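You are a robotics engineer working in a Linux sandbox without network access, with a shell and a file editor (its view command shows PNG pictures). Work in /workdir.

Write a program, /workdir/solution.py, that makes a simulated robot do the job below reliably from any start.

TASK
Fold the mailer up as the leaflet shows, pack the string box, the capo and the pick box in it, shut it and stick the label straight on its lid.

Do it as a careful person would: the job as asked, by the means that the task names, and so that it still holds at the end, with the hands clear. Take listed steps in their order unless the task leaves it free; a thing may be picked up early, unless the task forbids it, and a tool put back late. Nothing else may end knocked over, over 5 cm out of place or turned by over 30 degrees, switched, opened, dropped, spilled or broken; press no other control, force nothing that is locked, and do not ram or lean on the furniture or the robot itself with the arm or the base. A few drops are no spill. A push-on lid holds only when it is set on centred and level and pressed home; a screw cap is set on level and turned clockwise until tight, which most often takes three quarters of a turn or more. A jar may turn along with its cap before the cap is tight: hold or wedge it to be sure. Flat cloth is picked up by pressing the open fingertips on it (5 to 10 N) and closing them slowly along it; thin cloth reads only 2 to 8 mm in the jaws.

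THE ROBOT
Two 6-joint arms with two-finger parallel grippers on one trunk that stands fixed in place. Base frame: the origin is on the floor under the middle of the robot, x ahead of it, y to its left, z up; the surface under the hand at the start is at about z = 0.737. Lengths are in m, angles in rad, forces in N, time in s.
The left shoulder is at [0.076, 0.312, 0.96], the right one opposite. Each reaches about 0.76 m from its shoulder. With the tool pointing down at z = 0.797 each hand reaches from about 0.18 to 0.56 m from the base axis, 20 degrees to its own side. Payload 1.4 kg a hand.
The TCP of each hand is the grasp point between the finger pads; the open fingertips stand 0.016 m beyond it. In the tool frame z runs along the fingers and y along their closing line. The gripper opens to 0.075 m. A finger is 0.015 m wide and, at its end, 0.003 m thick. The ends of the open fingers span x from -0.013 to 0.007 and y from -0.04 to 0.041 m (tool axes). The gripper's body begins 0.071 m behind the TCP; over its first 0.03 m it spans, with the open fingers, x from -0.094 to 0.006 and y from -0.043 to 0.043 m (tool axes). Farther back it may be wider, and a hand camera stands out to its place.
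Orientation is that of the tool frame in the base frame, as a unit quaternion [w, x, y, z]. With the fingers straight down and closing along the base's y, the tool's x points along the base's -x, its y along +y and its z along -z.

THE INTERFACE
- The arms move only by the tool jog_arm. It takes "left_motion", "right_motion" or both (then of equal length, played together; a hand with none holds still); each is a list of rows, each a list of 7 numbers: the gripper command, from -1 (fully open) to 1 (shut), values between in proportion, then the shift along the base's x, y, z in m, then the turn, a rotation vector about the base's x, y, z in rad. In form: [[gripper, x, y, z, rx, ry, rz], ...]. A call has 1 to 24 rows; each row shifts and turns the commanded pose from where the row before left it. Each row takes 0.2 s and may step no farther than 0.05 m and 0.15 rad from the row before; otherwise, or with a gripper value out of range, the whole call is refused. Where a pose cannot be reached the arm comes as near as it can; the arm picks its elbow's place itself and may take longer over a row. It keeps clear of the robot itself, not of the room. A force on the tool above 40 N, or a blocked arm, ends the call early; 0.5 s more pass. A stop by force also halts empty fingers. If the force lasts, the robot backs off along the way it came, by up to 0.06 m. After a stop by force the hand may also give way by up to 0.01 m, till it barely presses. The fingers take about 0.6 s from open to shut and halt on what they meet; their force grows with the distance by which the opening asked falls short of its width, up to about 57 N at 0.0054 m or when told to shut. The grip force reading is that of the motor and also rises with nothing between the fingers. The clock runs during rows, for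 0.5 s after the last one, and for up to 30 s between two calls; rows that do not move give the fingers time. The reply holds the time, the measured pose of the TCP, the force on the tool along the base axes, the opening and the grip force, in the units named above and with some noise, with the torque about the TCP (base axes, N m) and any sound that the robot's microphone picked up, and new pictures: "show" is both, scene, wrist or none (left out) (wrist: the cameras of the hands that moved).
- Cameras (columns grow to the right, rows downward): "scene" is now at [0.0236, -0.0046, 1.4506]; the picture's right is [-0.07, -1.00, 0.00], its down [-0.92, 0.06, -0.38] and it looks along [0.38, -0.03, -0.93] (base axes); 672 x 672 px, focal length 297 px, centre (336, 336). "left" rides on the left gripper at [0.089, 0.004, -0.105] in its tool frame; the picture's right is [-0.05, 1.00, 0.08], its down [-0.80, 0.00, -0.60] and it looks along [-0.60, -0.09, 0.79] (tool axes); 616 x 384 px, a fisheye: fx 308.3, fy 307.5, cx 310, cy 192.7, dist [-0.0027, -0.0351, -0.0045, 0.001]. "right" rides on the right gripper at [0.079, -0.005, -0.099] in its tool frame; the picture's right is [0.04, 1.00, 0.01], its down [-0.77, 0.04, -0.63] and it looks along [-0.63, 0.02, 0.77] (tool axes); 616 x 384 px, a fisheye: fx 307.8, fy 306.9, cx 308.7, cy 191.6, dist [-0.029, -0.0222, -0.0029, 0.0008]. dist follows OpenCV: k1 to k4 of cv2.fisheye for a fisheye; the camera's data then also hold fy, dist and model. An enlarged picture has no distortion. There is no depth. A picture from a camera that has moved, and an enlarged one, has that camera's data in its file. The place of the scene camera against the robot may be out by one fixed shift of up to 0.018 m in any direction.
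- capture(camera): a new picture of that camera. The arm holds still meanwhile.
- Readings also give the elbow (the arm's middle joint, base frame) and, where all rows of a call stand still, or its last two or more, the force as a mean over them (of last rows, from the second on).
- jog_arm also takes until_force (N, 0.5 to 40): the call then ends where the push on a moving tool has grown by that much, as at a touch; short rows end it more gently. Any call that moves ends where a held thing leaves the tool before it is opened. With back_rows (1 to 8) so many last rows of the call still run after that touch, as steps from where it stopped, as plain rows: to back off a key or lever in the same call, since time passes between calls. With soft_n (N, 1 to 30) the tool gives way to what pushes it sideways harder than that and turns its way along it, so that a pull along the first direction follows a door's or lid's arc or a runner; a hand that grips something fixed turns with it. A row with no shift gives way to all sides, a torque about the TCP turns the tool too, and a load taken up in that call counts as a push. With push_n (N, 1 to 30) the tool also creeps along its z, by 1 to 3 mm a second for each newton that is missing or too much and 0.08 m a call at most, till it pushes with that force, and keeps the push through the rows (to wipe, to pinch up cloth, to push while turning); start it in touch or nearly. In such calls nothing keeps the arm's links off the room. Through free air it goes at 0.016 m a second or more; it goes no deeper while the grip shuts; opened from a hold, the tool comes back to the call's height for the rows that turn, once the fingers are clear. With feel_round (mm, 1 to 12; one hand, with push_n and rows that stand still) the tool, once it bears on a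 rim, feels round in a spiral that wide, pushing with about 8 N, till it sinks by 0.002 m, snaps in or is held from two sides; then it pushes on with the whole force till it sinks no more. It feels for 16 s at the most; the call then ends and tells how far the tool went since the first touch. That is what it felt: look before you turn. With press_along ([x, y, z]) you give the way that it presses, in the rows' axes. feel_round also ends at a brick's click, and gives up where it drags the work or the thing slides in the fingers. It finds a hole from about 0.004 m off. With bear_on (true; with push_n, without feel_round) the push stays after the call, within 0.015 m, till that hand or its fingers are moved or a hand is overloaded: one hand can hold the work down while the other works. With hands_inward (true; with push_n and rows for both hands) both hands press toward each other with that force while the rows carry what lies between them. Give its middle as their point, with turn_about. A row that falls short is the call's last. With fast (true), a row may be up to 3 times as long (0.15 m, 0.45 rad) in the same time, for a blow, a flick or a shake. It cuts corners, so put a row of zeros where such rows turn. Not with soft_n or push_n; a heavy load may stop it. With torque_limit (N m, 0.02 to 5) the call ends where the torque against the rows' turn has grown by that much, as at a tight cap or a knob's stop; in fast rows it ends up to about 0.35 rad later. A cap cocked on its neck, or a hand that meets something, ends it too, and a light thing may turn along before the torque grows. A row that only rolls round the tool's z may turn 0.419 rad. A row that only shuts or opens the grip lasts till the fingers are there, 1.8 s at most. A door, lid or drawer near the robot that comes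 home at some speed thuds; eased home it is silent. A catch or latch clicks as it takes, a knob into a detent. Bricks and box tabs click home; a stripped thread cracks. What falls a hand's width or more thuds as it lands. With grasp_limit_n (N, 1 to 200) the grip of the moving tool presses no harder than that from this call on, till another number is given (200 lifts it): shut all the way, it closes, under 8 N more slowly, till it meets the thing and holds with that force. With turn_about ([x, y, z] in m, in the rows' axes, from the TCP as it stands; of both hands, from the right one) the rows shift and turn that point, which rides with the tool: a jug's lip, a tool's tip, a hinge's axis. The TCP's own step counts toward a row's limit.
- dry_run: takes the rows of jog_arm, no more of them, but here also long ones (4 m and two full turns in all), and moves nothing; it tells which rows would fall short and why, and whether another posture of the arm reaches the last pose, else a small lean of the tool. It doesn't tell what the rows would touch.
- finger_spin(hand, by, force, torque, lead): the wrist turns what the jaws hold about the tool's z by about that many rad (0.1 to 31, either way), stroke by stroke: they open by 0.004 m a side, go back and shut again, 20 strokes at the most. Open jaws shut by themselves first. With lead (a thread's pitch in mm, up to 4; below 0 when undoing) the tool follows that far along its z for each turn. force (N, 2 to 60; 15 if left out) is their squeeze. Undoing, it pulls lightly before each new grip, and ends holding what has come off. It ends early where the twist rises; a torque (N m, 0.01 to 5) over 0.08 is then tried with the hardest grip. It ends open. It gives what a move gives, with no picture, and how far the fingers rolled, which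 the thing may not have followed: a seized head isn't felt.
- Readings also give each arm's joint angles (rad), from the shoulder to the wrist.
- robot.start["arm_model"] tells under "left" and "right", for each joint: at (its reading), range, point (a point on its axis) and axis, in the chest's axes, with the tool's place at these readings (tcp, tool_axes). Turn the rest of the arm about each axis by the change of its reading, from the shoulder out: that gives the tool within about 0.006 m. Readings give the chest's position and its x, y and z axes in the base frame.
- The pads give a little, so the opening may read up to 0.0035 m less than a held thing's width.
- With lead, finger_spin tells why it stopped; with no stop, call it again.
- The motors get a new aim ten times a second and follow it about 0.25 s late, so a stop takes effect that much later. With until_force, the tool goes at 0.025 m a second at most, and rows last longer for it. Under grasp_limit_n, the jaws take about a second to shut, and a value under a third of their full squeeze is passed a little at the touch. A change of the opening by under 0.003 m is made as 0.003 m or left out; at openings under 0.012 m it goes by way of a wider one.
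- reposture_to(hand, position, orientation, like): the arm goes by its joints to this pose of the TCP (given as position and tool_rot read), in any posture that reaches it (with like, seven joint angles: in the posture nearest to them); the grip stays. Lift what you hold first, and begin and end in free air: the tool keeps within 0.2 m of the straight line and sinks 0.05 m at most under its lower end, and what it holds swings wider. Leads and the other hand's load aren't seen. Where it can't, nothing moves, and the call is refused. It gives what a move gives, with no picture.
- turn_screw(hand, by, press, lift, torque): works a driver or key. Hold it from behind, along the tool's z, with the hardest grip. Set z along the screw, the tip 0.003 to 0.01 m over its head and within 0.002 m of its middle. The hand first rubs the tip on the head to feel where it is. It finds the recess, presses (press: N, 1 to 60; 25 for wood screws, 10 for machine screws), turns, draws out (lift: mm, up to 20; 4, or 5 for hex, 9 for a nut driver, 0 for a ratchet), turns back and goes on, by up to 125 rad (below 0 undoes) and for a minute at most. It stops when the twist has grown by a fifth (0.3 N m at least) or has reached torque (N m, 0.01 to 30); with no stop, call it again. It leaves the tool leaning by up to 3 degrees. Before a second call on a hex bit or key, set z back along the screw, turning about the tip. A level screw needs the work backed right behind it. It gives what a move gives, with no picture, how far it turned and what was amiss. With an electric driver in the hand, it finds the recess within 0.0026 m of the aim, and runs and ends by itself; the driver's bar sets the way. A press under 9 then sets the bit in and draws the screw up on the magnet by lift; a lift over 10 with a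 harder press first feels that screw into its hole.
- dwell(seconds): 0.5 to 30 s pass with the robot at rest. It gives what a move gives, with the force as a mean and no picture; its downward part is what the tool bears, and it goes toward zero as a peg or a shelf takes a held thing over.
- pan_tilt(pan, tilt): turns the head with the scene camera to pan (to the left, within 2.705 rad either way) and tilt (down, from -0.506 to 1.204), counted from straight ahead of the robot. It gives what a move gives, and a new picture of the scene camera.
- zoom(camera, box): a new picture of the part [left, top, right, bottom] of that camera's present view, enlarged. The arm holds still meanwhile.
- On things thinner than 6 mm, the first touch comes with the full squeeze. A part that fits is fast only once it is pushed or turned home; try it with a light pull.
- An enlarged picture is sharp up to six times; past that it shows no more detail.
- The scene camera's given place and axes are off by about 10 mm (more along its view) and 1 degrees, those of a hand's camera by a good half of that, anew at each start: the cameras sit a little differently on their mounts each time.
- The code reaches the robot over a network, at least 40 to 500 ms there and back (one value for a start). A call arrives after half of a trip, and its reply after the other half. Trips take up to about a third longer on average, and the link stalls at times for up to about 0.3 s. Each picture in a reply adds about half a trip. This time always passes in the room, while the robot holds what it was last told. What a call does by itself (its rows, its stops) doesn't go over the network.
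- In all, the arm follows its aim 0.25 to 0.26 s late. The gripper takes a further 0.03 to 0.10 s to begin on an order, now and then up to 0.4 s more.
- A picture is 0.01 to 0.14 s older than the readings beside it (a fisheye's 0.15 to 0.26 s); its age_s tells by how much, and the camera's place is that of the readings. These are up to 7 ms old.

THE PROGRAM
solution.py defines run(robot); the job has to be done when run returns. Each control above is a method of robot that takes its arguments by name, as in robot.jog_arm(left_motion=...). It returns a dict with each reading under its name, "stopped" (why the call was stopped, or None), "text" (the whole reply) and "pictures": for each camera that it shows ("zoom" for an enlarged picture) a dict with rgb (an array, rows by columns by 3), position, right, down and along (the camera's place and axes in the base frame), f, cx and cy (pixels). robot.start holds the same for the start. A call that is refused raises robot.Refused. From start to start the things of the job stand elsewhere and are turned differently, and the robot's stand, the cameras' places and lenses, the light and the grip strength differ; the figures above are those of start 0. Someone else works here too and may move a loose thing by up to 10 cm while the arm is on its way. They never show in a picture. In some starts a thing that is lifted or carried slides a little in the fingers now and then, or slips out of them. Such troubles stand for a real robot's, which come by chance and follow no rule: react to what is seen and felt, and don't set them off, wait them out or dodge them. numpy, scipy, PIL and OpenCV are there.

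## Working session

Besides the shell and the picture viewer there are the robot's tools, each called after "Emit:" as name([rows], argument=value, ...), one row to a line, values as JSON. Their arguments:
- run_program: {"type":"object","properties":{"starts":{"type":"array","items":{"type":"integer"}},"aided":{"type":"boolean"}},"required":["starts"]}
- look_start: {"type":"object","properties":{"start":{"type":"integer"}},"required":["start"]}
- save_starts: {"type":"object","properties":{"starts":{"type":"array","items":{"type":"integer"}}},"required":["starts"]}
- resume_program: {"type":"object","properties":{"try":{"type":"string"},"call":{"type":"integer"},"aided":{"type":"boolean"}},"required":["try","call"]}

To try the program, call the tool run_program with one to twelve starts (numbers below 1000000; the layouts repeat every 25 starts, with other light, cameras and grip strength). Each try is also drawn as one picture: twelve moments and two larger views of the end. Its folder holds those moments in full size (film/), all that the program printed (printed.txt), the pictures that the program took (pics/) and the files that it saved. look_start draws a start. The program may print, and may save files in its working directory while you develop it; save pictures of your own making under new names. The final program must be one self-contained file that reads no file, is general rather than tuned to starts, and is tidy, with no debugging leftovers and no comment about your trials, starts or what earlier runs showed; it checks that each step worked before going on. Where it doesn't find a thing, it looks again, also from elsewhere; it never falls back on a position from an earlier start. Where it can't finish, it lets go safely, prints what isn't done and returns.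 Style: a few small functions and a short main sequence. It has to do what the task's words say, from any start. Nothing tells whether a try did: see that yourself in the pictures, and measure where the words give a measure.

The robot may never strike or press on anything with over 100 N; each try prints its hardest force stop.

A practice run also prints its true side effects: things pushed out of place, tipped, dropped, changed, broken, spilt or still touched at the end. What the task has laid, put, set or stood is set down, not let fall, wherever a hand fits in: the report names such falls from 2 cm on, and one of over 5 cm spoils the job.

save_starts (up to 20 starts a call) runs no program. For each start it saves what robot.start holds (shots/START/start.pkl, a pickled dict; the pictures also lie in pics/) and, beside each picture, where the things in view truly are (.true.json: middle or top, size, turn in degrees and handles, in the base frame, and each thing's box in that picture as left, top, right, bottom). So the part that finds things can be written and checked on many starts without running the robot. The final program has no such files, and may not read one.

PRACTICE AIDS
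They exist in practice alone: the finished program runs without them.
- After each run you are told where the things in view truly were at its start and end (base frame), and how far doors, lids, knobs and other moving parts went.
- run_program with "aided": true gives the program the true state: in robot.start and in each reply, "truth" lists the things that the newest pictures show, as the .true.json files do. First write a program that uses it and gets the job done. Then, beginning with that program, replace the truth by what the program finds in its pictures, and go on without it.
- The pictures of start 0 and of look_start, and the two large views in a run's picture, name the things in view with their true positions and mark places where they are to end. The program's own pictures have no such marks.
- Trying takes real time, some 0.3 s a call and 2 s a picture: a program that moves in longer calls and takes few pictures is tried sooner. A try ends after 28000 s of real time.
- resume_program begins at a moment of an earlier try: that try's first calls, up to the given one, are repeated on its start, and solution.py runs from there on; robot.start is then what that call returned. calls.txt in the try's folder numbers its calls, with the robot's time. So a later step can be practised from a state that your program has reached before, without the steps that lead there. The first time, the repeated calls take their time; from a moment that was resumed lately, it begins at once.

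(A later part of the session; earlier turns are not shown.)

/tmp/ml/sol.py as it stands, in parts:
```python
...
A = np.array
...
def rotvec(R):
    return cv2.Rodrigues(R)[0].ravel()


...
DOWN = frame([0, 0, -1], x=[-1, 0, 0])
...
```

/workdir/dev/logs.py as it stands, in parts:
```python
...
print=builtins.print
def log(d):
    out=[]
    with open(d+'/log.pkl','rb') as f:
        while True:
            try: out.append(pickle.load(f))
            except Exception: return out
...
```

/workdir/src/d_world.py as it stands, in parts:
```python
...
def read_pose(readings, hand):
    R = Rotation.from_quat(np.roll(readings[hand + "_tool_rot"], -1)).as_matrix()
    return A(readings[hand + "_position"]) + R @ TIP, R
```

```bash
cd /workdir && cat dev/logs.py | head -60; ls runs/130_start130 | head -30; cat > /tmp/q.py <<'E'
exec(open('/workdir/dev/logs.py').read())
L=log('runs/130_start130')
for n in (96,97,98):
    r=[x for x in L if x.get('n')==n] if isinstance(L,list) else L[n]
    print(n, type(r)); print(r)
E
python3 /tmp/q.py 2>&1 | cut -c1-3500
```

```text
exec(open('/workdir/dev/off.py').read())
print=builtins.print
def log(d):
    out=[]
    with open(d+'/log.pkl','rb') as f:
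        while True:
            try: out.append(pickle.load(f))
            except Exception: return out
def ang(r):
    T=r['now'].get('truth') or []; T=T['things'] if isinstance(T,dict) else T
    return {SHORT[k['name'][7:]]:k['now'] for k in T if k['name'].startswith('mailer') and 'now' in k}
def at_call(run,n):
    d=rundir(run); rig=load(run,max(m for m in (int(f.split('_')[-1][:-4]) for f in glob.glob(d+'/mark_*')) if m<=n)); r=[r for r in log(d) if r['n']==n][0]
    rig.now.update(r['now']); rig.world.x=r['x'].copy(); rig.goal={h:Pose(*g) for h,g in r['goal'].items()}; return rig,r
def nearest(rig,h):
    p,R=_pose(rig,h); out=[]
    for name,(Q,t) in rig.world.panels().items():
        X=(PANEL_POINTS[name]@Q.T+t-p)@R
        d=[np.linalg.norm(np.maximum(np.maximum(b.min(0)-X,X-b.max(0)),0),axis=1).min() for b in hand_blocks(rig.gap(h))]
        if min(d)<.012: out.append('%s %.0f/b%d'%(name,min(d)*1000,np.argmin(d)))
    c=rig.arms[h].balls(rig.arms[h].inverse(p,R)[None],A([rig.gap(h)]))[0]
    for name,b in rig.obstacles.items():
        D=b.distance(c)-RADII
        if D.min()<.02: out.append('%s %.0f/%d'%(name,D.min()*1000,D.argmin()))
    return describe(rig,Pose(p,R))+' '+' '.join(out)
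calls.txt
data.pkl
film
film.png
log.pkl
mark_0.pkl
mark_110.pkl
mark_117.pkl
mark_126.pkl
mark_133.pkl
mark_142.pkl
mark_151.pkl
mark_158.pkl
mark_165.pkl
mark_174.pkl
mark_181.pkl
mark_190.pkl
mark_197.pkl
mark_73.pkl
mark_74.pkl
ov_004_s.jpg
ov_014_l.jpg
ov_017_l.jpg
ov_020_l.jpg
ov_024_l.jpg
ov_027_l.jpg
ov_030_l.jpg
ov_033_l.jpg
ov_036_l.jpg
ov_039_r.jpg
96 <class 'list'>
[{'n': 96, 'control': 'jog_arm', 'by': ['shift_mailer:1485', 'move_mailer:1433'], 'now': {'stopped': None, 'text': "t: 182.0\nleft_position: [0.4428, 0.1358, 0.748]\nleft_tool_rot: [-0.015, -0.504, 0.864, 0.004]\nleft_wrist_force: [5.2, 0.7, 10.4]\nleft_wrist_torque: [-0.03, -0.12, 0.02]\nleft_finger_gap: 0.0\nleft_finger_force: 41.6\nleft_joint angles: [0.295, 0.871, 0.0, 1.543, 0.754, 1.553, 1.351]\nleft_elbow: [0.2722, 0.236, 1.1302]\nright_position: [0.5282, -0.1151, 0.7488]\nright_tool_rot: [0.036, 0.86, -0.508, -0.036]\nright_wrist_force: [-7.6, -0.7, 11.2]\nright_wrist_torque: [-0.03, 0.09, -0.01]\nright_finger_gap: 0.0\nright_finger_force: 37.5\nright_joint angles: [0.456, 1.307, 0.0, 0.661, 1.274, 1.55, -1.62]\nright_elbow: [0.307, -0.1791, 1.0291]\nleft joints allow a turn about the tool's z of: [3.491, -0.698]\nright joints allow a turn about the tool's z of: [0.175, -0.349]\nchest position: [-0.0004, -0.0001, 0.9601]\nchest axes: [[1.0, 0.0, 0.0004], [0.0, 1.0, 0.0], [-0.0004, 0.0, 1.0]]\nhead pan, tilt: [-0.002, 1.148]", 't': 182.0, 'left_position': [0.4428, 0.1358, 0.748], 'left_tool_rot': [-0.015, -0.504, 0.864, 0.004], 'left_wrist_force': [5.2, 0.7, 10.4], 'left_wrist_torque': [-0.03, -0.12, 0.02], 'left_finger_gap': 0.0, 'left_finger_force': 41.6, 'left_joint angles': [0.295, 0.871, 0.0, 1.543, 0.754, 1.553, 1.351], 'left_elbow': [0.2722, 0.236, 1.1302], 'right_position': [0.5282,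 -0.1151, 0.7488], 'right_tool_rot': [0.036, 0.86, -0.508, -0.036], 'right_wrist_force': [-7.6, -0.7, 11.2], 'right_wrist_torque': [-0.03, 0.09, -0.01], 'right_finger_gap': 0.0, 'right_finger_force': 37.5, 'right_joint angles': [0.456, 1.307, 0.0, 0.661, 1.274, 1.55, -1.62], 'right_elbow': [0.307, -0.1791, 1.0291], 'chest position': [-0.0004, -0.0001, 0.9601], 'chest axes': [[1.0, 0.0, 0.0004], [0.0, 1.0, 0.0], [-0.0004, 0.0, 1.0]], 'head pan, tilt': [-0.002, 1.148], 'arm_model': {'left': {'at': [-0.74752, 0.05515, 0.0, 1.7366, 1.34478, 1.58249, -0.74107], 'range': [[-2.58309, 3.01942], [-1.53589, 2.05949], [0.0, 0.0], [0.03491, 3.05433], [-1.53589, 1.53589], [0.03491, 3.10669], [-2.05949, 2.05949]], 'point': [[0.06, 0.3, -0.0409], [0.0747, 0.3136, 0.0], [0.0747, 0.3136, 0.0], [0.0854, 0.3235, 0.2636], [0.2703, 0.4949, 0.2684], [0.2996, 0.522, 0.1946], [0.2704, 0.4956, 0.1591]], 'axis': [[0.0, 0.0, -1.0], [-0.6798, 0.7334, 0.0], [0.0, 0.0, 0.0], [-0.6798, 0.7334, 0.0], [-0.6798, 0.7334, 0.0], [0.7334, 0.6798, 0.005], [0.0043, -0.012, 0.9999]], 'slides': [False, False, False, False, False, False, False], 'tcp': [0.2259, 0.4969, 0.0283], 'tool_axes': [[-1.0, -0.0064, 0.0043], [-0.0064, 0.9999, 0.012], [-0.0043, 0.012, -0.9999]]}, 'right': {'at': [0.7744, 0.30945, 0.0, 1.59523, 1.23691, 1.56643, 0.77336], 'range': [[-2.58309, 3.01942], [-1.53589, 2.05949], [0.0, 0.0], [0.03491, 3.05433], [-1.53589, 1.53589], [0.03491, 3.10669], [-2.05949, 2.05949]], 'point': [[0.06, -0.3, -0.0409], [0.0743, -0.286, 0.0], [0.0743, -0.286, 0.0], [0.1318, -0.2298, 0.2515], [0.3113, -0.0542, 0.2279], [0.3395, -0.0266, 0.1539], [0.3112, -0.0541, 0.1186]], 'axis': [[0.0, 0.0, 1.0], [-0.6992, 0.7149, 0.0], [0.0, 0.0, 0.0], [-0.6992, 0.7149, 0.0], [-0.6992, 0.7149, 0.0], [-0.7149, -0.6992, -0.0001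], [-0.0031, 0.0032, -1.0]], 'slides': [False, False, False, False, False, False, False], 'tcp': [0.2668, -0.0537, -0.0123], 'tool_axes': [[-1.0, -0.0009, 0.0031], [-0.0009, 1.0, 0.0032], [-0.0031, 0.0032, -1.0]]}}, "left joints allow a turn about the tool's z of": [3.491, -0.698
       [-0.9,  0.5,  0. ],
       [ 0. ,  0. , -1. ]]), 0.0, array([ -3.9,  -0.8, -10. ])), 'right': (array([ 0.6, -0.1,  0.7]), array([[ 0.5, -0.9,  0. ],
       [-0.9, -0.5,  0. ],
       [ 0. ,  0. , -1. ]]), 0.0, array([  4. ,   0.1, -10. ]))}, 'trim': {'left': array([0., 0., 0.]), 'right': array([ 0., -0.,  0.])}, 'pose': {'left': (array([0.4, 0.1, 0.7]), array([[-0.5, -0.9,  0. ],
       [-0.9,  0.5, -0. ],
       [-0. , -0. , -1. ]])), 'right': (array([ 0.5, -0.1,  0.7]), array([[ 0.5, -0.9, -0.1],
       [-0.9, -0.5, -0. ],
       [-0. ,  0.1, -1. ]]))}, 'x': array([ 0. ,  0. , -0. , -0.1,  0. ,  0. ,  0. , -0. ,  0. , -0. ,  0. , -0. ,  0. ,  0. ,  0. ,  0. ,  0. ,  0. ,  0. ,  0. ,  0. ,  0. ,  0. ,  0. ,  0. ,  0. , -0. ,
        0. ,  0. ,  0. , -0. ,  0. ,  0. , -0. , -0. , -0. ,  0. ,  0. ,  0. ,  0. , -0. ,  0. ,  0.4,  0. ,  0.7,  0. ,  0. , -2.9, -0. , -0. ,  0. ,  0. , -0. ,  0. ,
        0. , -0. ,  0. , -0. , -0. ,  0. ,  0. ,  0. ,  0. ,  0. ,  0. ,  0. ,  0. ,  0. ,  0. ,  0. ,  0. ,  0. ,  0. ,  0. ,  0. ,  0. ])}]
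97 <class 'list'>
[{'n': 97, 'control': 'jog_arm', 'by': ['let_go:1356', 'draw_back:1343'], 'now': {'stopped': None, 'text': "t: 184.4\nleft_position: [0.4011, 0.148, 0.788]\nleft_tool_rot: [-0.083, -0.492, 0.863, 0.077]\nleft_wrist_force: [-1.4, -0.3, -0.8]\nleft_wrist_torque: [-0.03, -0.01, -0.01]\nleft_finger_gap: 0.0151\nleft_finger_force: 0.0\nleft_joint angles: [0.298, 0.82, 0.0, 1.491, 1.058, 1.557, 1.333]\nleft_elbow: [0.2638, 0.238, 1.1398]\nright_position: [0.5347, -0.1135, 0.749]\nright_tool_rot: [0.028, 0.862, -0.506, -0.026]\nright_wrist_force: [-4.9, -0.6, 11.1]\nright_wrist_torque: [-0.06, 0.07, 0.0]\nright_finger_gap: 0.0\nright_finger_force: 36.7\nright_joint angles: [0.456, 1.311, 0.0, 0.653, 1.253, 1.559, -1.623]\nright_elbow: [0.3068, -0.1789, 1.0282]\nleft joints allow a turn about the tool's z of: [3.491, -0.698]\nchest position: [-0.0004, -0.0001, 0.9601]\nchest axes: [[1.0, 0.0, 0.0003], [0.0, 1.0, 0.0], [-0.0003, 0.0, 1.0]]\nhead pan, tilt: [-0.002, 1.148]", 't': 184.4, 'left_position': [0.4011, 0.148, 0.788], 'left_tool_rot': [-0.083, -0.492, 0.863, 0.077], 'left_wrist_force': [-1.4, -0.3, -0.8], 'left_wrist_torque': [-0.03, -0.01, -0.01], 'left_finger_gap': 0.0151, 'left_finger_force': 0.0, 'left_joint angles': [0.298, 0.82, 0.0, 1.491, 1.058, 1.557, 1.333], 'left_elbow': [0.2638, 0.238, 1.1398], 'right_position': [0.5347, -0.1135, 0.749], 'right_tool_rot': [0.028, 0.862, -0.506, -0.026], 'right_wrist_force': [-4.9, -0.6, 11.1], 'right_wrist_torque': [-0.06, 0.07, 0.0], 'right_finger_gap': 0.0, 'right_finger_force': 36.7, 'right_joint angles': [0.456, 1.311, 0.0, 0.653, 1.253, 1.559, -1.623], 'right_elbow': [0.3068, -0.1789, 1.0282], 'chest position': [-0.0004, -0.0001, 0.9601], 'chest axes': [[1.0, 0.0, 0.0003], [0.0, 1.0, 0.0], [-0.0003, 0.0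, 1.0]], 'head pan, tilt': [-0.002, 1.148], 'arm_model': {'left': {'at': [-0.74752, 0.05515, 0.0, 1.7366, 1.34478, 1.58249, -0.74107], 'range': [[-2.58309, 3.01942], [-1.53589, 2.05949], [0.0, 0.0], [0.03491, 3.05433], [-1.53589, 1.53589], [0.03491, 3.10669], [-2.05949, 2.05949]], 'point': [[0.06, 0.3, -0.0409], [0.0747, 0.3136, 0.0], [0.0747, 0.3136, 0.0], [0.0854, 0.3235, 0.2636], [0.2703, 0.4949, 0.2684], [0.2996, 0.522, 0.1946], [0.2704, 0.4956, 0.1591]], 'axis': [[0.0, 0.0, -1.0], [-0.6798, 0.7334, 0.0], [0.0, 0.0, 0.0], [-0.6798, 0.7334, 0.0], [-0.6798, 0.7334, 0.0], [0.7334, 0.6798, 0.005], [0.0043, -0.012, 0.9999]], 'slides': [False, False, False, False, False, False, False], 'tcp': [0.2259, 0.4969, 0.0283], 'tool_axes': [[-1.0, -0.0064, 0.0043], [-0.0064, 0.9999, 0.012], [-0.0043, 0.012, -0.9999]]}, 'right': {'at': [0.7744, 0.30945, 0.0, 1.59523, 1.23691, 1.56643, 0.77336], 'range': [[-2.58309, 3.01942], [-1.53589, 2.05949], [0.0, 0.0], [0.03491, 3.05433], [-1.53589, 1.53589], [0.03491, 3.10669], [-2.05949, 2.05949]], 'point': [[0.06, -0.3, -0.0409], [0.0743, -0.286, 0.0], [0.0743, -0.286, 0.0], [0.1318, -0.2298, 0.2515], [0.3113, -0.0542, 0.2279], [0.3395, -0.0266, 0.1539], [0.3112, -0.0541, 0.1186]], 'axis': [[0.0, 0.0, 1.0], [-0.6992, 0.7149, 0.0], [0.0, 0.0, 0.0], [-0.6992, 0.7149, 0.0], [-0.6992, 0.7149, 0.0], [-0.7149, -0.6992, -0.0001], [-0.0031, 0.0032, -1.0]], 'slides': [False, False, False, False, False, False, False], 'tcp': [0.2668, -0.0537, -0.0123], 'tool_axes': [[-1.0, -0.0009, 0.0031], [-0.0009, 1.0, 0.0032], [-0.0031, 0.0032, -1.0]]}}, "left joints allow a turn about the tool's z of": [3.491, -0.698], "right joints allow a turn about the tool's z of": [0.175, -0.3
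       [-0.9,  0.5, -0. ],
       [-0. , -0. , -1. ]]), 0.015, array([0., 0., 0.])), 'right': (array([ 0.6, -0.1,  0.7]), array([[ 0.5, -0.9,  0. ],
       [-0.9, -0.5,  0. ],
       [ 0. ,  0. , -1. ]]), 0.0, array([  4. ,   0.1, -10. ]))}, 'trim': {'left': array([0., 0., 0.]), 'right': array([0., 0., 0.])}, 'pose': {'left': (array([0.4, 0.1, 0.8]), array([[-0.5, -0.9, -0.1],
       [-0.9,  0.5,  0. ],
       [ 0. ,  0.2, -1. ]])), 'right': (array([ 0.5, -0.1,  0.7]), array([[ 0.5, -0.9, -0.1],
       [-0.9, -0.5, -0. ],
       [-0. ,  0.1, -1. ]]))}, 'x': array([ 0. ,  0. , -0. , -0.1,  0. ,  0. ,  0. , -0. ,  0. , -0. ,  0. , -0. ,  0. ,  0. ,  0. ,  0. ,  0. ,  0. ,  0. ,  0. ,  0. ,  0. ,  0. ,  0. ,  0. ,  0. , -0. ,
        0. ,  0. ,  0. , -0. ,  0. ,  0. , -0. , -0. , -0. ,  0. ,  0. ,  0. ,  0. , -0. ,  0. ,  0.5,  0. ,  0.7,  0. ,  0. , -2.4, -0. , -0. ,  0. ,  0. , -0. ,  0. ,
        0. , -0. ,  0. , -0. , -0. ,  0. ,  0. ,  0. ,  0. ,  0. ,  0. ,  0. ,  0. ,  0. ,  0. ,  0. ,  0. ,  0. ,  0. ,  0. ,  0. ,  0. ])}]
98 <class 'list'>
[{'n': 98, 'control': 'jog_arm', 'by': ['let_go:1356', 'draw_back:1343'], 'now': {'stopped': None, 'text': "t: 186.9\nleft_position: [0.401, 0.1479, 0.7879]\nleft_tool_rot: [-0.083, -0.492, 0.863, 0.077]\nleft_wrist_force: [-0.1, -0.1, -0.1]\nleft_wrist_torque: [0.02, 0.0, 0.01]\nleft_finger_gap: 0.0151\nleft_finger_force: 0.0\nleft_joint angles: [0.298, 0.82, 0.0, 1.491, 1.058, 1.557, 1.333]\nleft_elbow: [0.264, 0.2371, 1.1401]\nright_position: [0.5307, -0.1147, 0.8036]\nright_tool_rot: [0.033, 0.861, -0.506, -0.026]\nright_wrist_force: [0.1, 0.0, 0.4]\nright_wrist_torque: [0.0, -0.03, -0.02]\nright_finger_gap: 0.0151\nright_finger_force: 0.3\nright_joint angles: [0.459, 1.241, 0.0, 0.578, 1.407, 1.562, -1.62]\nright_elbow: [0.302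, -0.1799, 1.0459]\nright joints allow a turn about the tool's z of: [0.175, -0.349]\nchest position: [-0.0001, -0.0001, 0.9601]\nchest axes: [[1.0, 0.0, 0.0], [0.0, 1.0, 0.0], [0.0, 0.0, 1.0]]\nhead pan, tilt: [-0.002, 1.148]", 't': 186.9, 'left_position': [0.401, 0.1479, 0.7879], 'left_tool_rot': [-0.083, -0.492, 0.863, 0.077], 'left_wrist_force': [-0.1, -0.1, -0.1], 'left_wrist_torque': [0.02, 0.0, 0.01], 'left_finger_gap': 0.0151, 'left_finger_force': 0.0, 'left_joint angles': [0.298, 0.82, 0.0, 1.491, 1.058, 1.557, 1.333], 'left_elbow': [0.264, 0.2371, 1.1401], 'right_position': [0.5307, -0.1147, 0.8036], 'right_tool_rot': [0.033, 0.861, -0.506, -0.026], 'right_wrist_force': [0.1, 0.0, 0.4], 'right_wrist_torque': [0.0, -0.03, -0.02], 'right_finger_gap': 0.0151, 'right_finger_force': 0.3, 'right_joint angles': [0.459, 1.241, 0.0, 0.578, 1.407, 1.562, -1.62], 'right_elbow': [0.302, -0.1799, 1.0459], 'chest position': [-0.0001, -0.0001, 0.9601], 'chest axes': [[1.0, 0.0, 0.0], [0.0, 1.0, 0.0], [0.0, 0.0, 1.0]], 'head pan, tilt': [-0.002, 1.148], 'arm_model': {'left': {'at': [-0.74752, 0.05515, 0.0, 1.7366, 1.34478, 1.58249, -0.74107], 'range': [[-2.58309, 3.01942], [-1.53589, 2.05949], [0.0, 0.0], [0.03491, 3.05433], [-1.53589, 1.53589], [0.03491, 3.10669], [-2.05949, 2.05949]], 'point': [[0.06, 0.3, -0.0409], [0.0747, 0.3136, 0.0], [0.0747, 0.3136, 0.0], [0.0854, 0.3235, 0.2636], [0.2703, 0.4949, 0.2684], [0.2996, 0.522, 0.1946], [0.2704, 0.4956, 0.1591]], 'axis': [[0.0, 0.0, -1.0], [-0.6798, 0.7334, 0.0], [0.0, 0.0, 0.0], [-0.6798, 0.7334, 0.0], [-0.6798, 0.7334, 0.0], [0.7334, 0.6798, 0.005], [0.0043, -0.012, 0.9999]], 'slides': [False, False, False, False, False, False, False], 'tcp': [0.2259, 0.4969, 0.0283], 'tool_axes': [[-1.0, -0.0064, 0.0043], [-0.0064, 0.9999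, 0.012], [-0.0043, 0.012, -0.9999]]}, 'right': {'at': [0.7744, 0.30945, 0.0, 1.59523, 1.23691, 1.56643, 0.77336], 'range': [[-2.58309, 3.01942], [-1.53589, 2.05949], [0.0, 0.0], [0.03491, 3.05433], [-1.53589, 1.53589], [0.03491, 3.10669], [-2.05949, 2.05949]], 'point': [[0.06, -0.3, -0.0409], [0.0743, -0.286, 0.0], [0.0743, -0.286, 0.0], [0.1318, -0.2298, 0.2515], [0.3113, -0.0542, 0.2279], [0.3395, -0.0266, 0.1539], [0.3112, -0.0541, 0.1186]], 'axis': [[0.0, 0.0, 1.0], [-0.6992, 0.7149, 0.0], [0.0, 0.0, 0.0], [-0.6992, 0.7149, 0.0], [-0.6992, 0.7149, 0.0], [-0.7149, -0.6992, -0.0001], [-0.0031, 0.0032, -1.0]], 'slides': [False, False, False, False, False, False, False], 'tcp': [0.2668, -0.0537, -0.0123], 'tool_axes': [[-1.0, -0.0009, 0.0031], [-0.0009, 1.0, 0.0032], [-0.0031, 0.0032, -1.0]]}}, "left joints allow a turn about the tool's z of": [3.491, -0.698], "right joints allow a turn about the tool's z of": [0.175, -0.349], '3.34 times; it 
       [-0.9,  0.5, -0. ],
       [-0. , -0. , -1. ]]), 0.015, array([0., 0., 0.])), 'right': (array([ 0.5, -0.1,  0.8]), array([[ 0.5, -0.9, -0.1],
       [-0.9, -0.5, -0. ],
       [-0. ,  0.1, -1. ]]), 0.015, array([0., 0., 0.]))}, 'trim': {'left': array([0., 0., 0.]), 'right': array([0., 0., 0.])}, 'pose': {'left': (array([0.4, 0.1, 0.8]), array([[-0.5, -0.9, -0.1],
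       [-0.9,  0.5,  0. ],
       [ 0. ,  0.2, -1. ]])), 'right': (array([ 0.5, -0.1,  0.8]), array([[ 0.5, -0.9, -0.1],
       [-0.9, -0.5, -0. ],
       [-0. ,  0.1, -1. ]]))}, 'x': array([ 0. ,  0. , -0. , -0.1,  0. ,  0. ,  0. , -0. ,  0. , -0. ,  0. , -0. ,  0. ,  0. ,  0. ,  0. ,  0. ,  0. ,  0. ,  0. ,  0. ,  0. ,  0. ,  0. ,  0. ,  0. , -0. ,
        0. ,  0. ,  0. , -0. ,  0. ,  0. , -0. , -0. , -0. ,  0. ,  0. ,  0. ,  0. , -0. ,  0. ,  0.5,  0. ,  0.7,  0. ,  0. , -2.4, -0. , -0. ,  0. ,  0. , -0. ,  0. ,
        0. , -0. ,  0. , -0. , -0. ,  0. ,  0. ,  0. ,  0. ,  0. ,  0. ,  0. ,  0. ,  0. ,  0. ,  0. ,  0. ,  0. ,  0. ,  0. ,  0. ,  0. ])}]
```

```bash
cd /workdir && cat > /tmp/q.py <<'E'
exec(open('/workdir/dev/logs.py').read())
L={r['n']:r for r in log('runs/130_start130')}
np.set_printoptions(precision=3,suppress=True,linewidth=200)
print(L[96].keys())
for n in (94,95,96,97,98,99,100):
    r=L[n]
    for h in ('left',):
        p,R=read_pose(r['now'],h)
        print(n,h,'read',p,deg(rotvec(R@DOWN.T)) if 'deg' in globals() else np.degrees(rotvec(R@DOWN.T)),'goal',r['goal'][h][0],np.degrees(rotvec(r['goal'][h][1]@DOWN.T)),r['goal'][h][3])
        if 'sent' in r: print('    sent',r['sent'][h][0],np.degrees(rotvec(r['sent'][h][1]@DOWN.T)))
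        if 'args' in r and n in(96,97): print(A(r['args'].get(h+'_motion',[])))
E
python3 /tmp/q.py 2>&1 | cut -c1-300; sed -n '/^def draw_back/,/^def [a-z_]*(.*/p' src/g_hold.py | head -5; cat src/g_hold.py
```

```text
dict_keys(['n', 'control', 'by', 'now', 'goal', 'trim', 'pose', 'x'])
94 left read [0.504 0.148 0.735] [ 1.8    3.359 59.625] goal [0.503 0.145 0.732] [-0. -0. 60.] [0. 0. 0.]
95 left read [0.503 0.15  0.733] [ 2.518  3.478 59.719] goal [0.503 0.145 0.735] [-0. -0. 60.] [  0.   0. -10.]
96 left read [0.443 0.137 0.732] [ 0.48   1.801 60.508] goal [0.43  0.135 0.735] [ 0.  0. 60.] [ -3.922  -0.784 -10.   ]
97 left read [0.399 0.151 0.772] [ 9.251  9.972 59.111] goal [0.441 0.135 0.802] [-1.762 -1.849 60.725] [0. 0. 0.]
98 left read [0.398 0.15  0.772] [ 9.251  9.972 59.111] goal [0.441 0.135 0.802] [-1.762 -1.849 60.725] [0. 0. 0.]
99 left read [0.214 0.474 0.914] [ 7.591 10.318 50.762] goal [0.246 0.473 0.939] [ 0.101 -0.24  52.526] [0. 0. 0.]
100 left read [0.174 0.482 0.924] [ 6.988 10.305 49.747] goal [0.206 0.484 0.95 ] [-0.     0.    51.566] [0. 0. 0.]
def draw_back(rig, hand):
    """Ease off and take a hand out of whatever it is in."""
    rig.trim[hand] = np.zeros(3)
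    pose = Pose(*rig.pose(hand), min(rig.gap(hand) + 0.015, OPEN))
    options = [(dislike, [pose.back(far).moved(UP * high)])
# ---------------------------------------------------------------- holding and moving the mailer

END = {LEFT: "L", RIGHT: "R"}
PLACES = A(list(product(np.arange(0.33, 0.52, 0.02), np.arange(-0.26, 0.27, 0.02), rad(np.arange(-130, -49, 8)))))
# Places (x, y, yaw) where the arms best reach the work.
FOR_WALLS, FOR_SIDES, FOR_LID = A([0.455, -0.02, -1.34]), A([0.445, 0, -1.57]), A([0.382, 0, -1.57])


class Hinge(NamedTuple):
    """Places and tool axes about a point of a crease (mm, degrees; at 0 its panel lies along flat)."""
    point: np.ndarray
    axis: np.ndarray
    flat: np.ndarray

    def along(self, angle):
        return rot(self.axis * rad(angle)) @ self.flat

    def at(self, radius, angle, ahead=0.0):
        return self.point + (self.along(angle) * radius + self.along(angle + 90) * ahead) / 1000

    def next(self, radius, angle):
        """The crease at the far edge of this one's panel."""
        return self._replace(point=self.at(radius, angle))

    def tool(self, angle, lean, camera):
        """The hand stands out at this angle, closes across the crease, leans along it and has its camera that way."""
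        return frame(-self.along(angle) - self.axis * np.tan(rad(lean)), x=self.axis * camera)

    def pushing(self, length, angle, R, gap, overlap=0, force=0.0):
        """The pose in which one finger's pad, reaching that far over the panel's far edge, holds it at this angle."""
        z, y = R[:, 2], R[:, 1] * np.sign(np.cross(R[:, 1], R[:, 2]) @ self.axis)
        inward = z / np.linalg.norm(np.cross(z, self.axis)) if z @ self.along(angle + 90) < 0 else -self.along(angle)
        return Pose(self.at(length, angle, -CARD / 2) + inward * overlap / 1000 + y * gap / 2, R, gap, force * self.along(angle + 90))

    def turned(self, pose, angle):
        R = rot(self.axis * rad(angle))
        return pose.carried(R, self.point - R @ self.point)


def crease(rig, name, place):
    """A panel's crease as it lies now, at this u or v of the pattern."""
    parent, (u, v), (a, b), _ = PANELS[name]
    R, t = rig.world.panels()[parent]
    return Hinge(t + R @ A([place if a else u, v if a else place, CARD / 2]) / 1000, R @ [a, b, 0], R @ [-b, a, 0])


def tilted(rig, toward, tilt, camera):
    """Tool axes for a hand that leans by tilt toward a way (u, v), with its camera toward a way (u, v)."""
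    return frame(-rig.way(*toward) * np.sin(rad(tilt)) - UP * np.cos(rad(tilt)), x=rig.way(*camera))


def pressing(p, R, force):
    """Touch first and only then bear down, so that nothing slides."""
    return [Pose(p + 0.018 * UP, R), Pose(p - 0.003 * UP, R), Pose(p, R, 0.0, -force * UP)]


def pin_options(rig, spots, force, height=CARD):
    """Ways for a hand to hold the mailer down at one of these spots (dislike, u, v)."""
    return [(dislike + (tilt / 35) ** 2, Way(hold=pressing(p, R, force)))
            for dislike, u, v in spots for p in [rig.at(u, v, height)] for tilt, R in LEANS]


def side_parts(hand):
    return [name + END[hand] for name in ("outer", "top", "inner", "fear", "bear")]


def gripping(grip, borne):
    return Way(hold=[grip.back(0.06, gap=0.04), grip.back(0.03, gap=0.04), grip.moved(gap=0.028), grip, borne])


def wall_grip_options(rig, hand, force):
    """Ways to grip a finished side wall and press it down, with a twist that keeps the mailer's far end on the table too."""
    s, options = SIDE[hand], []
    for place, lean, camera in product((-24, -10), (12, 20, 26), (s, -s)):
        outer = crease(rig, "outer" + END[hand], place)
        grip = Pose(outer.at(18, 90, 3.3), outer.tool(90, s * lean, camera))
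        borne = Pose(grip.p, rot(rig.way(0, -s) * force * 0.005) @ grip.R, 0.0, -force * UP)
        options.append((abs(lean - 20) / 8 + (place + 24) / 20 + (camera != s), gripping(grip, borne)))
    return options


def front_grip_options(rig, hand):
    front = crease(rig, "front", 28 * SIDE[hand])
    return [(4 + (lean / 20) ** 2, gripping(grip, grip.moved(force=-0.5 * UP))) for lean, camera in product(range(-30, 31, 15), (1, -1))
            for grip in [Pose(front.at(28, 90), front.tool(90, lean, camera))]]


def clamp_options(rig, hand):
    """Ways to bear on a finished side wall from outside, against the other hand."""
    s, options = SIDE[hand], []
    for tilt, R in LEANS:
        touch, out = Pose(rig.at(s * 104, 5, 22), R), rig.way(s, 0)
        if R[:, 2] @ out < -0.35:
            options.append((1 + (tilt / 35) ** 2, Way(hold=[touch.moved(out * 0.04 + UP * 0.05), touch.moved(out * 0.015), touch,
                                                             touch.moved(force=-5 * out - UP)])))
    return options


def take_hold(rig, ways):
    """Follow ways whose last two poses are the touch and the press."""
    rig.exits.update({h: way[-2::-1] for h, way in ways.items()})
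    rig.move({h: way[:-2] for h, way in ways.items()}, step=0.02, grasp_limit_n=200)
    held_up = [h for h in ways if np.linalg.norm(rig.miss(h)) > 0.015]
    if held_up:
        raise rig.snag(held_up)
    rig.settle(*ways, within=0.002)
    rig.move({h: way[-2:-1] for h, way in ways.items()}, step=0.008, wait=2)
    if any(way[0].gap and not 0.001 < rig.gap(h) < 0.016 for h, way in ways.items()):
        raise Trouble("the wall is not in the fingers")
    rig.move({h: way[-1:] for h, way in ways.items()}, step=0.01)


def draw_back(rig, hand):
    """Ease off and take a hand out of whatever it is in."""
    rig.trim[hand] = np.zeros(3)
    pose = Pose(*rig.pose(hand), min(rig.gap(hand) + 0.015, OPEN))
    options = [(dislike, [pose.back(far).moved(UP * high)])
               for dislike, far, high in ((30, 0, 0.005), (0, 0.06, 0.01), (2, 0.03, 0.04), (4, 0, 0.06), (15, 0.025, 0.005))]
    with suppress(Trouble):
        rig.move({hand: [pose] + options[rig.rate(hand, options, rig.world.card())[0].argmin()][1]}, step=0.012)


def let_go(rig):
    for _ in range(3):
        exits, rig.exits = rig.exits, {}
        with suppress(Trouble):
            if exits:
                rig.move({h: way[:1] for h, way in exits.items()}, step=0.015)
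                rig.trim.update({h: np.zeros(3) for h in exits})
                rig.move(exits, step=0.015)
            return rig.park()
        for hand in HANDS:
            draw_back(rig, hand)
    raise Trouble("the arms do not get clear")


def crowding(rig, places):
    """For each of these places, the cost of the mailer coming near other things or the robot, or its floor near the table's edge."""
    now = rig.world.place()
    middles = places * LEVEL + rig.at(0, 0) * UP
    edges = (rig.world.edges()[0][::3] - rig.at(0, 0)) @ rot(UP * (now - places)) + middles[:, None]
    room = np.minimum(rig.room(edges), edges[..., 0] - 0.12).min(1)
    return short(room, 0.025, 0.006) + short(room, 0.006, 0.0007) + short(-rig.table.distance(middles), 0.09, 0.02)


def next_stop(rig, goal):
    """A place on the least crowded way to a goal that takes only a small turn and shift."""
    now, cell = rig.world.place(), A([0.015, 0.015, 0.06])
    start = ((now - goal + np.pi) % (2 * np.pi) - np.pi) / cell
    corner = np.minimum(start, 0).round() - 6
    cells = np.stack(np.indices(np.abs(start).round().astype(int) + 13), -1) + corner
    toll = A([crowding(rig, now + (layer.reshape(-1, 3) - start) * cell) for layer in cells]).reshape(cells.shape[:3]) / 10
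    rest, lengths = np.where(cells.any(-1), 1e9, 0), np.linalg.norm(np.indices((3, 3, 3)) - 1, axis=0)
    for _ in range(80):
        rest = np.minimum(rest, grey_erosion(rest, structure=-lengths) + toll)
    hop = np.linalg.norm(cells - start, axis=-1)
    near = (hop < 9.3) & (rest <= max(rest.flat[hop.argmin()] - 3, 0))
    line = map_coordinates(toll, (np.linspace(start, cells[near], 10) - corner).T, order=1).mean(1)
    return now + (cells[near][(hop[near] * (0.5 + 0.7 * line) + rest[near]).argmin()] - start) * cell


def slide_options(rig, hand, motions):
    """Ways for a hand to press on a level panel on its own side and take that along. The fingers creep on card, so they go farther."""
    panels, middles, options = rig.world.panels(), A([turn @ rig.at(0, 0) + shift for turn, shift in motions]), []
    spots = [(0, "lid", 55, 152), (0, "lid", 55, 200)] if rig.world.angle("lid") > 80 else [
        (0, "floor", 55, 0), (0, "outer", 125, 0), (4, "inner", 186, 0), (0, "front", 70, -88), (0, "back", 70, 88), (0, "lid", 40, 150)]
    for (dislike, name, u, v), end in product(spots, HANDS):
        R, t = panels.get(name + END[end]) or panels[name]
        spot = t + R @ flat([(SIDE[end] * u, v)])[0] + UP * CARD / 2000
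        track = A([turn @ spot + shift for turn, shift in motions])
        track += 0.5 * (track - track[2]) - 0.25 * (middles - middles[2])
        aside, drag = -SIDE[hand] * (motions[2][0] @ (spot - rig.at(0, 0)))[1], 4 * unit(track[-1] - spot + 1e-9) - 10 * UP
        for tilt, R in LEANS[::2] if abs(R[2, 2]) > 0.99 and aside > 0 else []:
            options.append((dislike + 5 - aside / 0.04 + (tilt / 25) ** 2, Way(
                hold=pressing(track[0], R, 10), draw=[Pose(p, R, 0.0, drag) for p in track[1:]], leave=pressing(track[-1], R, 0)[1::-1])))
    card, (R, t) = rig.world.card(), motions[-1]
    costs = [rig.rate(hand, [(dislike, way[part]) for dislike, way in options], points)[0]
             for part, points in ((slice(3), card), (slice(-3, None), card @ R.T + t))]
    return [(cost, way) for cost, (_, way) in zip(np.max(costs, 0), options)]


def carry_options(rig, hand, grips, motions):
    """Ways for a hand to take the mailer along with one of these grips."""
    card = rig.world.card(side_parts(hand) + ["front"])
    costs = [rig.rate(hand, [(dislike, way.carried(R, t)) for dislike, way in grips], card @ R.T + t)[0] for R, t in motions]
    return [(cost, Way(hold=way, draw=[way[-1].carried(*m) for m in motions[1:]], leave=way.carried(*motions[-1])[-2::-1]))
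            for cost, (_, way) in zip(np.max(costs, 0), grips)]


def moving_plans(rig, motions):
    """The hands' options for taking the mailer over the table: between them, by a locked wall while it is open, or else under them."""
    locked = [h for h in HANDS if rig.world.angle("outer" + END[h]) > 80]
    if len(locked) == 2:
        yield {h: carry_options(rig, h, clamp_options(rig, h), motions) for h in HANDS}
    if locked and rig.world.angle("lid") < 80:
        for h in locked:
            yield {h: carry_options(rig, h, wall_grip_options(rig, h, 0.5) + front_grip_options(rig, h) * (len(locked) == 2), motions)}
    else:
        yield {h: slide_options(rig, h, motions) for h in HANDS}


def move_mailer(rig, goal):
    world = rig.world
    plans = moving_plans(rig, [motion(world.place(), place) for place in np.linspace(world.place(), goal, 5)])
    ways = rig.best(min(({h: (options, [-UP]) for h, options in plan.items()} for plan in plans), key=lambda plan: rig.weigh(plan)[0]))
    rig.travel({h: way[0] for h, way in ways.items()})
    check_mailer(rig)
    take_hold(rig, {h: way.hold for h, way in ways.items()})
    rig.exits = {}
    rig.move({h: way.draw for h, way in ways.items()}, step=0.008, turn=0.08)
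    with suppress(Trouble):
        rig.settle(*ways, within=0.004, most=0.025)
    world.x[world.PLACE], rig.exits = goal, {h: way.leave for h, way in ways.items()}
    let_go(rig)
    look(rig)


def better_place(rig, plan, wish, least):
    """The place for the mailer, if there is one, where the hands' plans cost least and less than this."""
    world, here, goal = rig.world, rig.world.x.copy(), None
    dislikes = place_dislikes(rig, wish)
    order = dislikes.copy()
    for _ in range(30):
        k = order.argmin()
        if order[k] >= least:
            break
        world.x[world.PLACE] = PLACES[k]
        cost = dislikes[k] + rig.weigh(plan(), least=least - dislikes[k])[0]
        least, goal = (cost, PLACES[k]) if cost < least else (least, goal)
        order += 6 * np.exp(-(((PLACES - PLACES[k]) / [0.03, 0.045, 0.2]) ** 2).sum(1))
        order[k] = np.inf
    world.x = here
    return goal


def make_room(rig, plan, wish):
    """The hands' ways for a step, after moving the mailer if they reach it much better elsewhere."""
    least, ways = rig.weigh(plan())
    for bother in (12, 25, 60):
        goal = better_place(rig, plan, wish, least - bother) if least > bother else None
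        if goal is None:
            break
        shift_mailer(rig, goal)
        least, ways = rig.weigh(plan())
    if not ways:
        raise Trouble("there is no room for the arms to do it")
    return ways


def place_dislikes(rig, wish):
    """How much worse than the best each place is: crowded, far from the wished one or with the feeder in the right hand's way."""
    beside = PLACES * LEVEL + rig.at(0, 0) * UP + rot(UP * PLACES) @ [0.17, 0.12, 0.04]
    dislikes = np.concatenate([crowding(rig, some) for some in np.array_split(PLACES, 10)])
    dislikes += ((np.abs(PLACES - wish) / [0.03, 0.018, 0.14]) ** [2, 1, 2]).sum(1)
    dislikes += short(rig.obstacles["feeder"].distance(beside), 0.11, 0.025)
    return dislikes - dislikes.min()


def shift_mailer(rig, goal):
    for _ in range(12):
        stop = next_stop(rig, goal)
        move_mailer(rig, stop)
        if np.allclose(np.sin(stop - goal), 0):
            return
    raise Trouble("the mailer does not turn")


def is_near(seen, thing):
    return seen and np.linalg.norm(seen.middle - thing.middle) < 0.012 and abs(seen.axes[:, 0] @ thing.axes[:, 1]) < 0.15


def make_sure(rig, seen, place):
    """Go on only if a thing is still seen in its place, or was found there again after the arms had hidden it."""
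    if not seen and not any(np.linalg.norm(place - doubt) < 0.006 for doubt in rig.doubts):
        rig.doubts.append(place)
        raise Doubt("it is not seen where it was")


def check_mailer(rig):
    """Look past the arms whether the mailer is still in its place."""
    world, before = rig.world, rig.world.x
    world.nudge(rig.close_view(rig.at(0, 50, 30), 0.27), world.SLIDES, (16, 8, 4, 2))
    moved, world.x = np.abs(world.x - before)[world.PLACE], before
    make_sure(rig, (moved < [0.007, 0.007, 0.05]).all(), rig.at(0, 0))


def set_to(rig, wish, hand, plans):
    """Bring a hand to the beginning of its work and let the other one hold the mailer. plans gives (options, card to avoid) for each."""
    world, other = rig.world, OTHER[hand]
    ways = make_room(rig, lambda: {h: (list(options), card) for h, (options, card) in zip((hand, other), plans())}, wish)
    planned = world.place()
    rig.travel({h: way[0] for h, way in ways.items()})
    check_mailer(rig)
    take_hold(rig, {other: ways[other].carried(*motion(planned, world.place()))})
    world.loosen(0.003, 1)
    world.see(rig.view(hand))
    return ways[hand].carried(*motion(planned, world.place()))


def persist(rig, what, step, is_done, tries=4):
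    """Take a step until it is seen to be done. Both are told how often it has been taken before."""
    rig.snags, rig.doubts, failures = {h: [] for h in HANDS}, [], 0
    while failures < tries and len(rig.doubts) < 12:
        try:
            step(failures)
        except Trouble as trouble:
            print(f"{what}: {trouble}")
            failures -= isinstance(trouble, Doubt)
            for hand in set(HANDS) - set(rig.exits):
                draw_back(rig, hand)
        let_go(rig)
        if is_done(max(failures, 0)):
            return
        failures += 1
    raise Trouble(f"{what} does not work")
```

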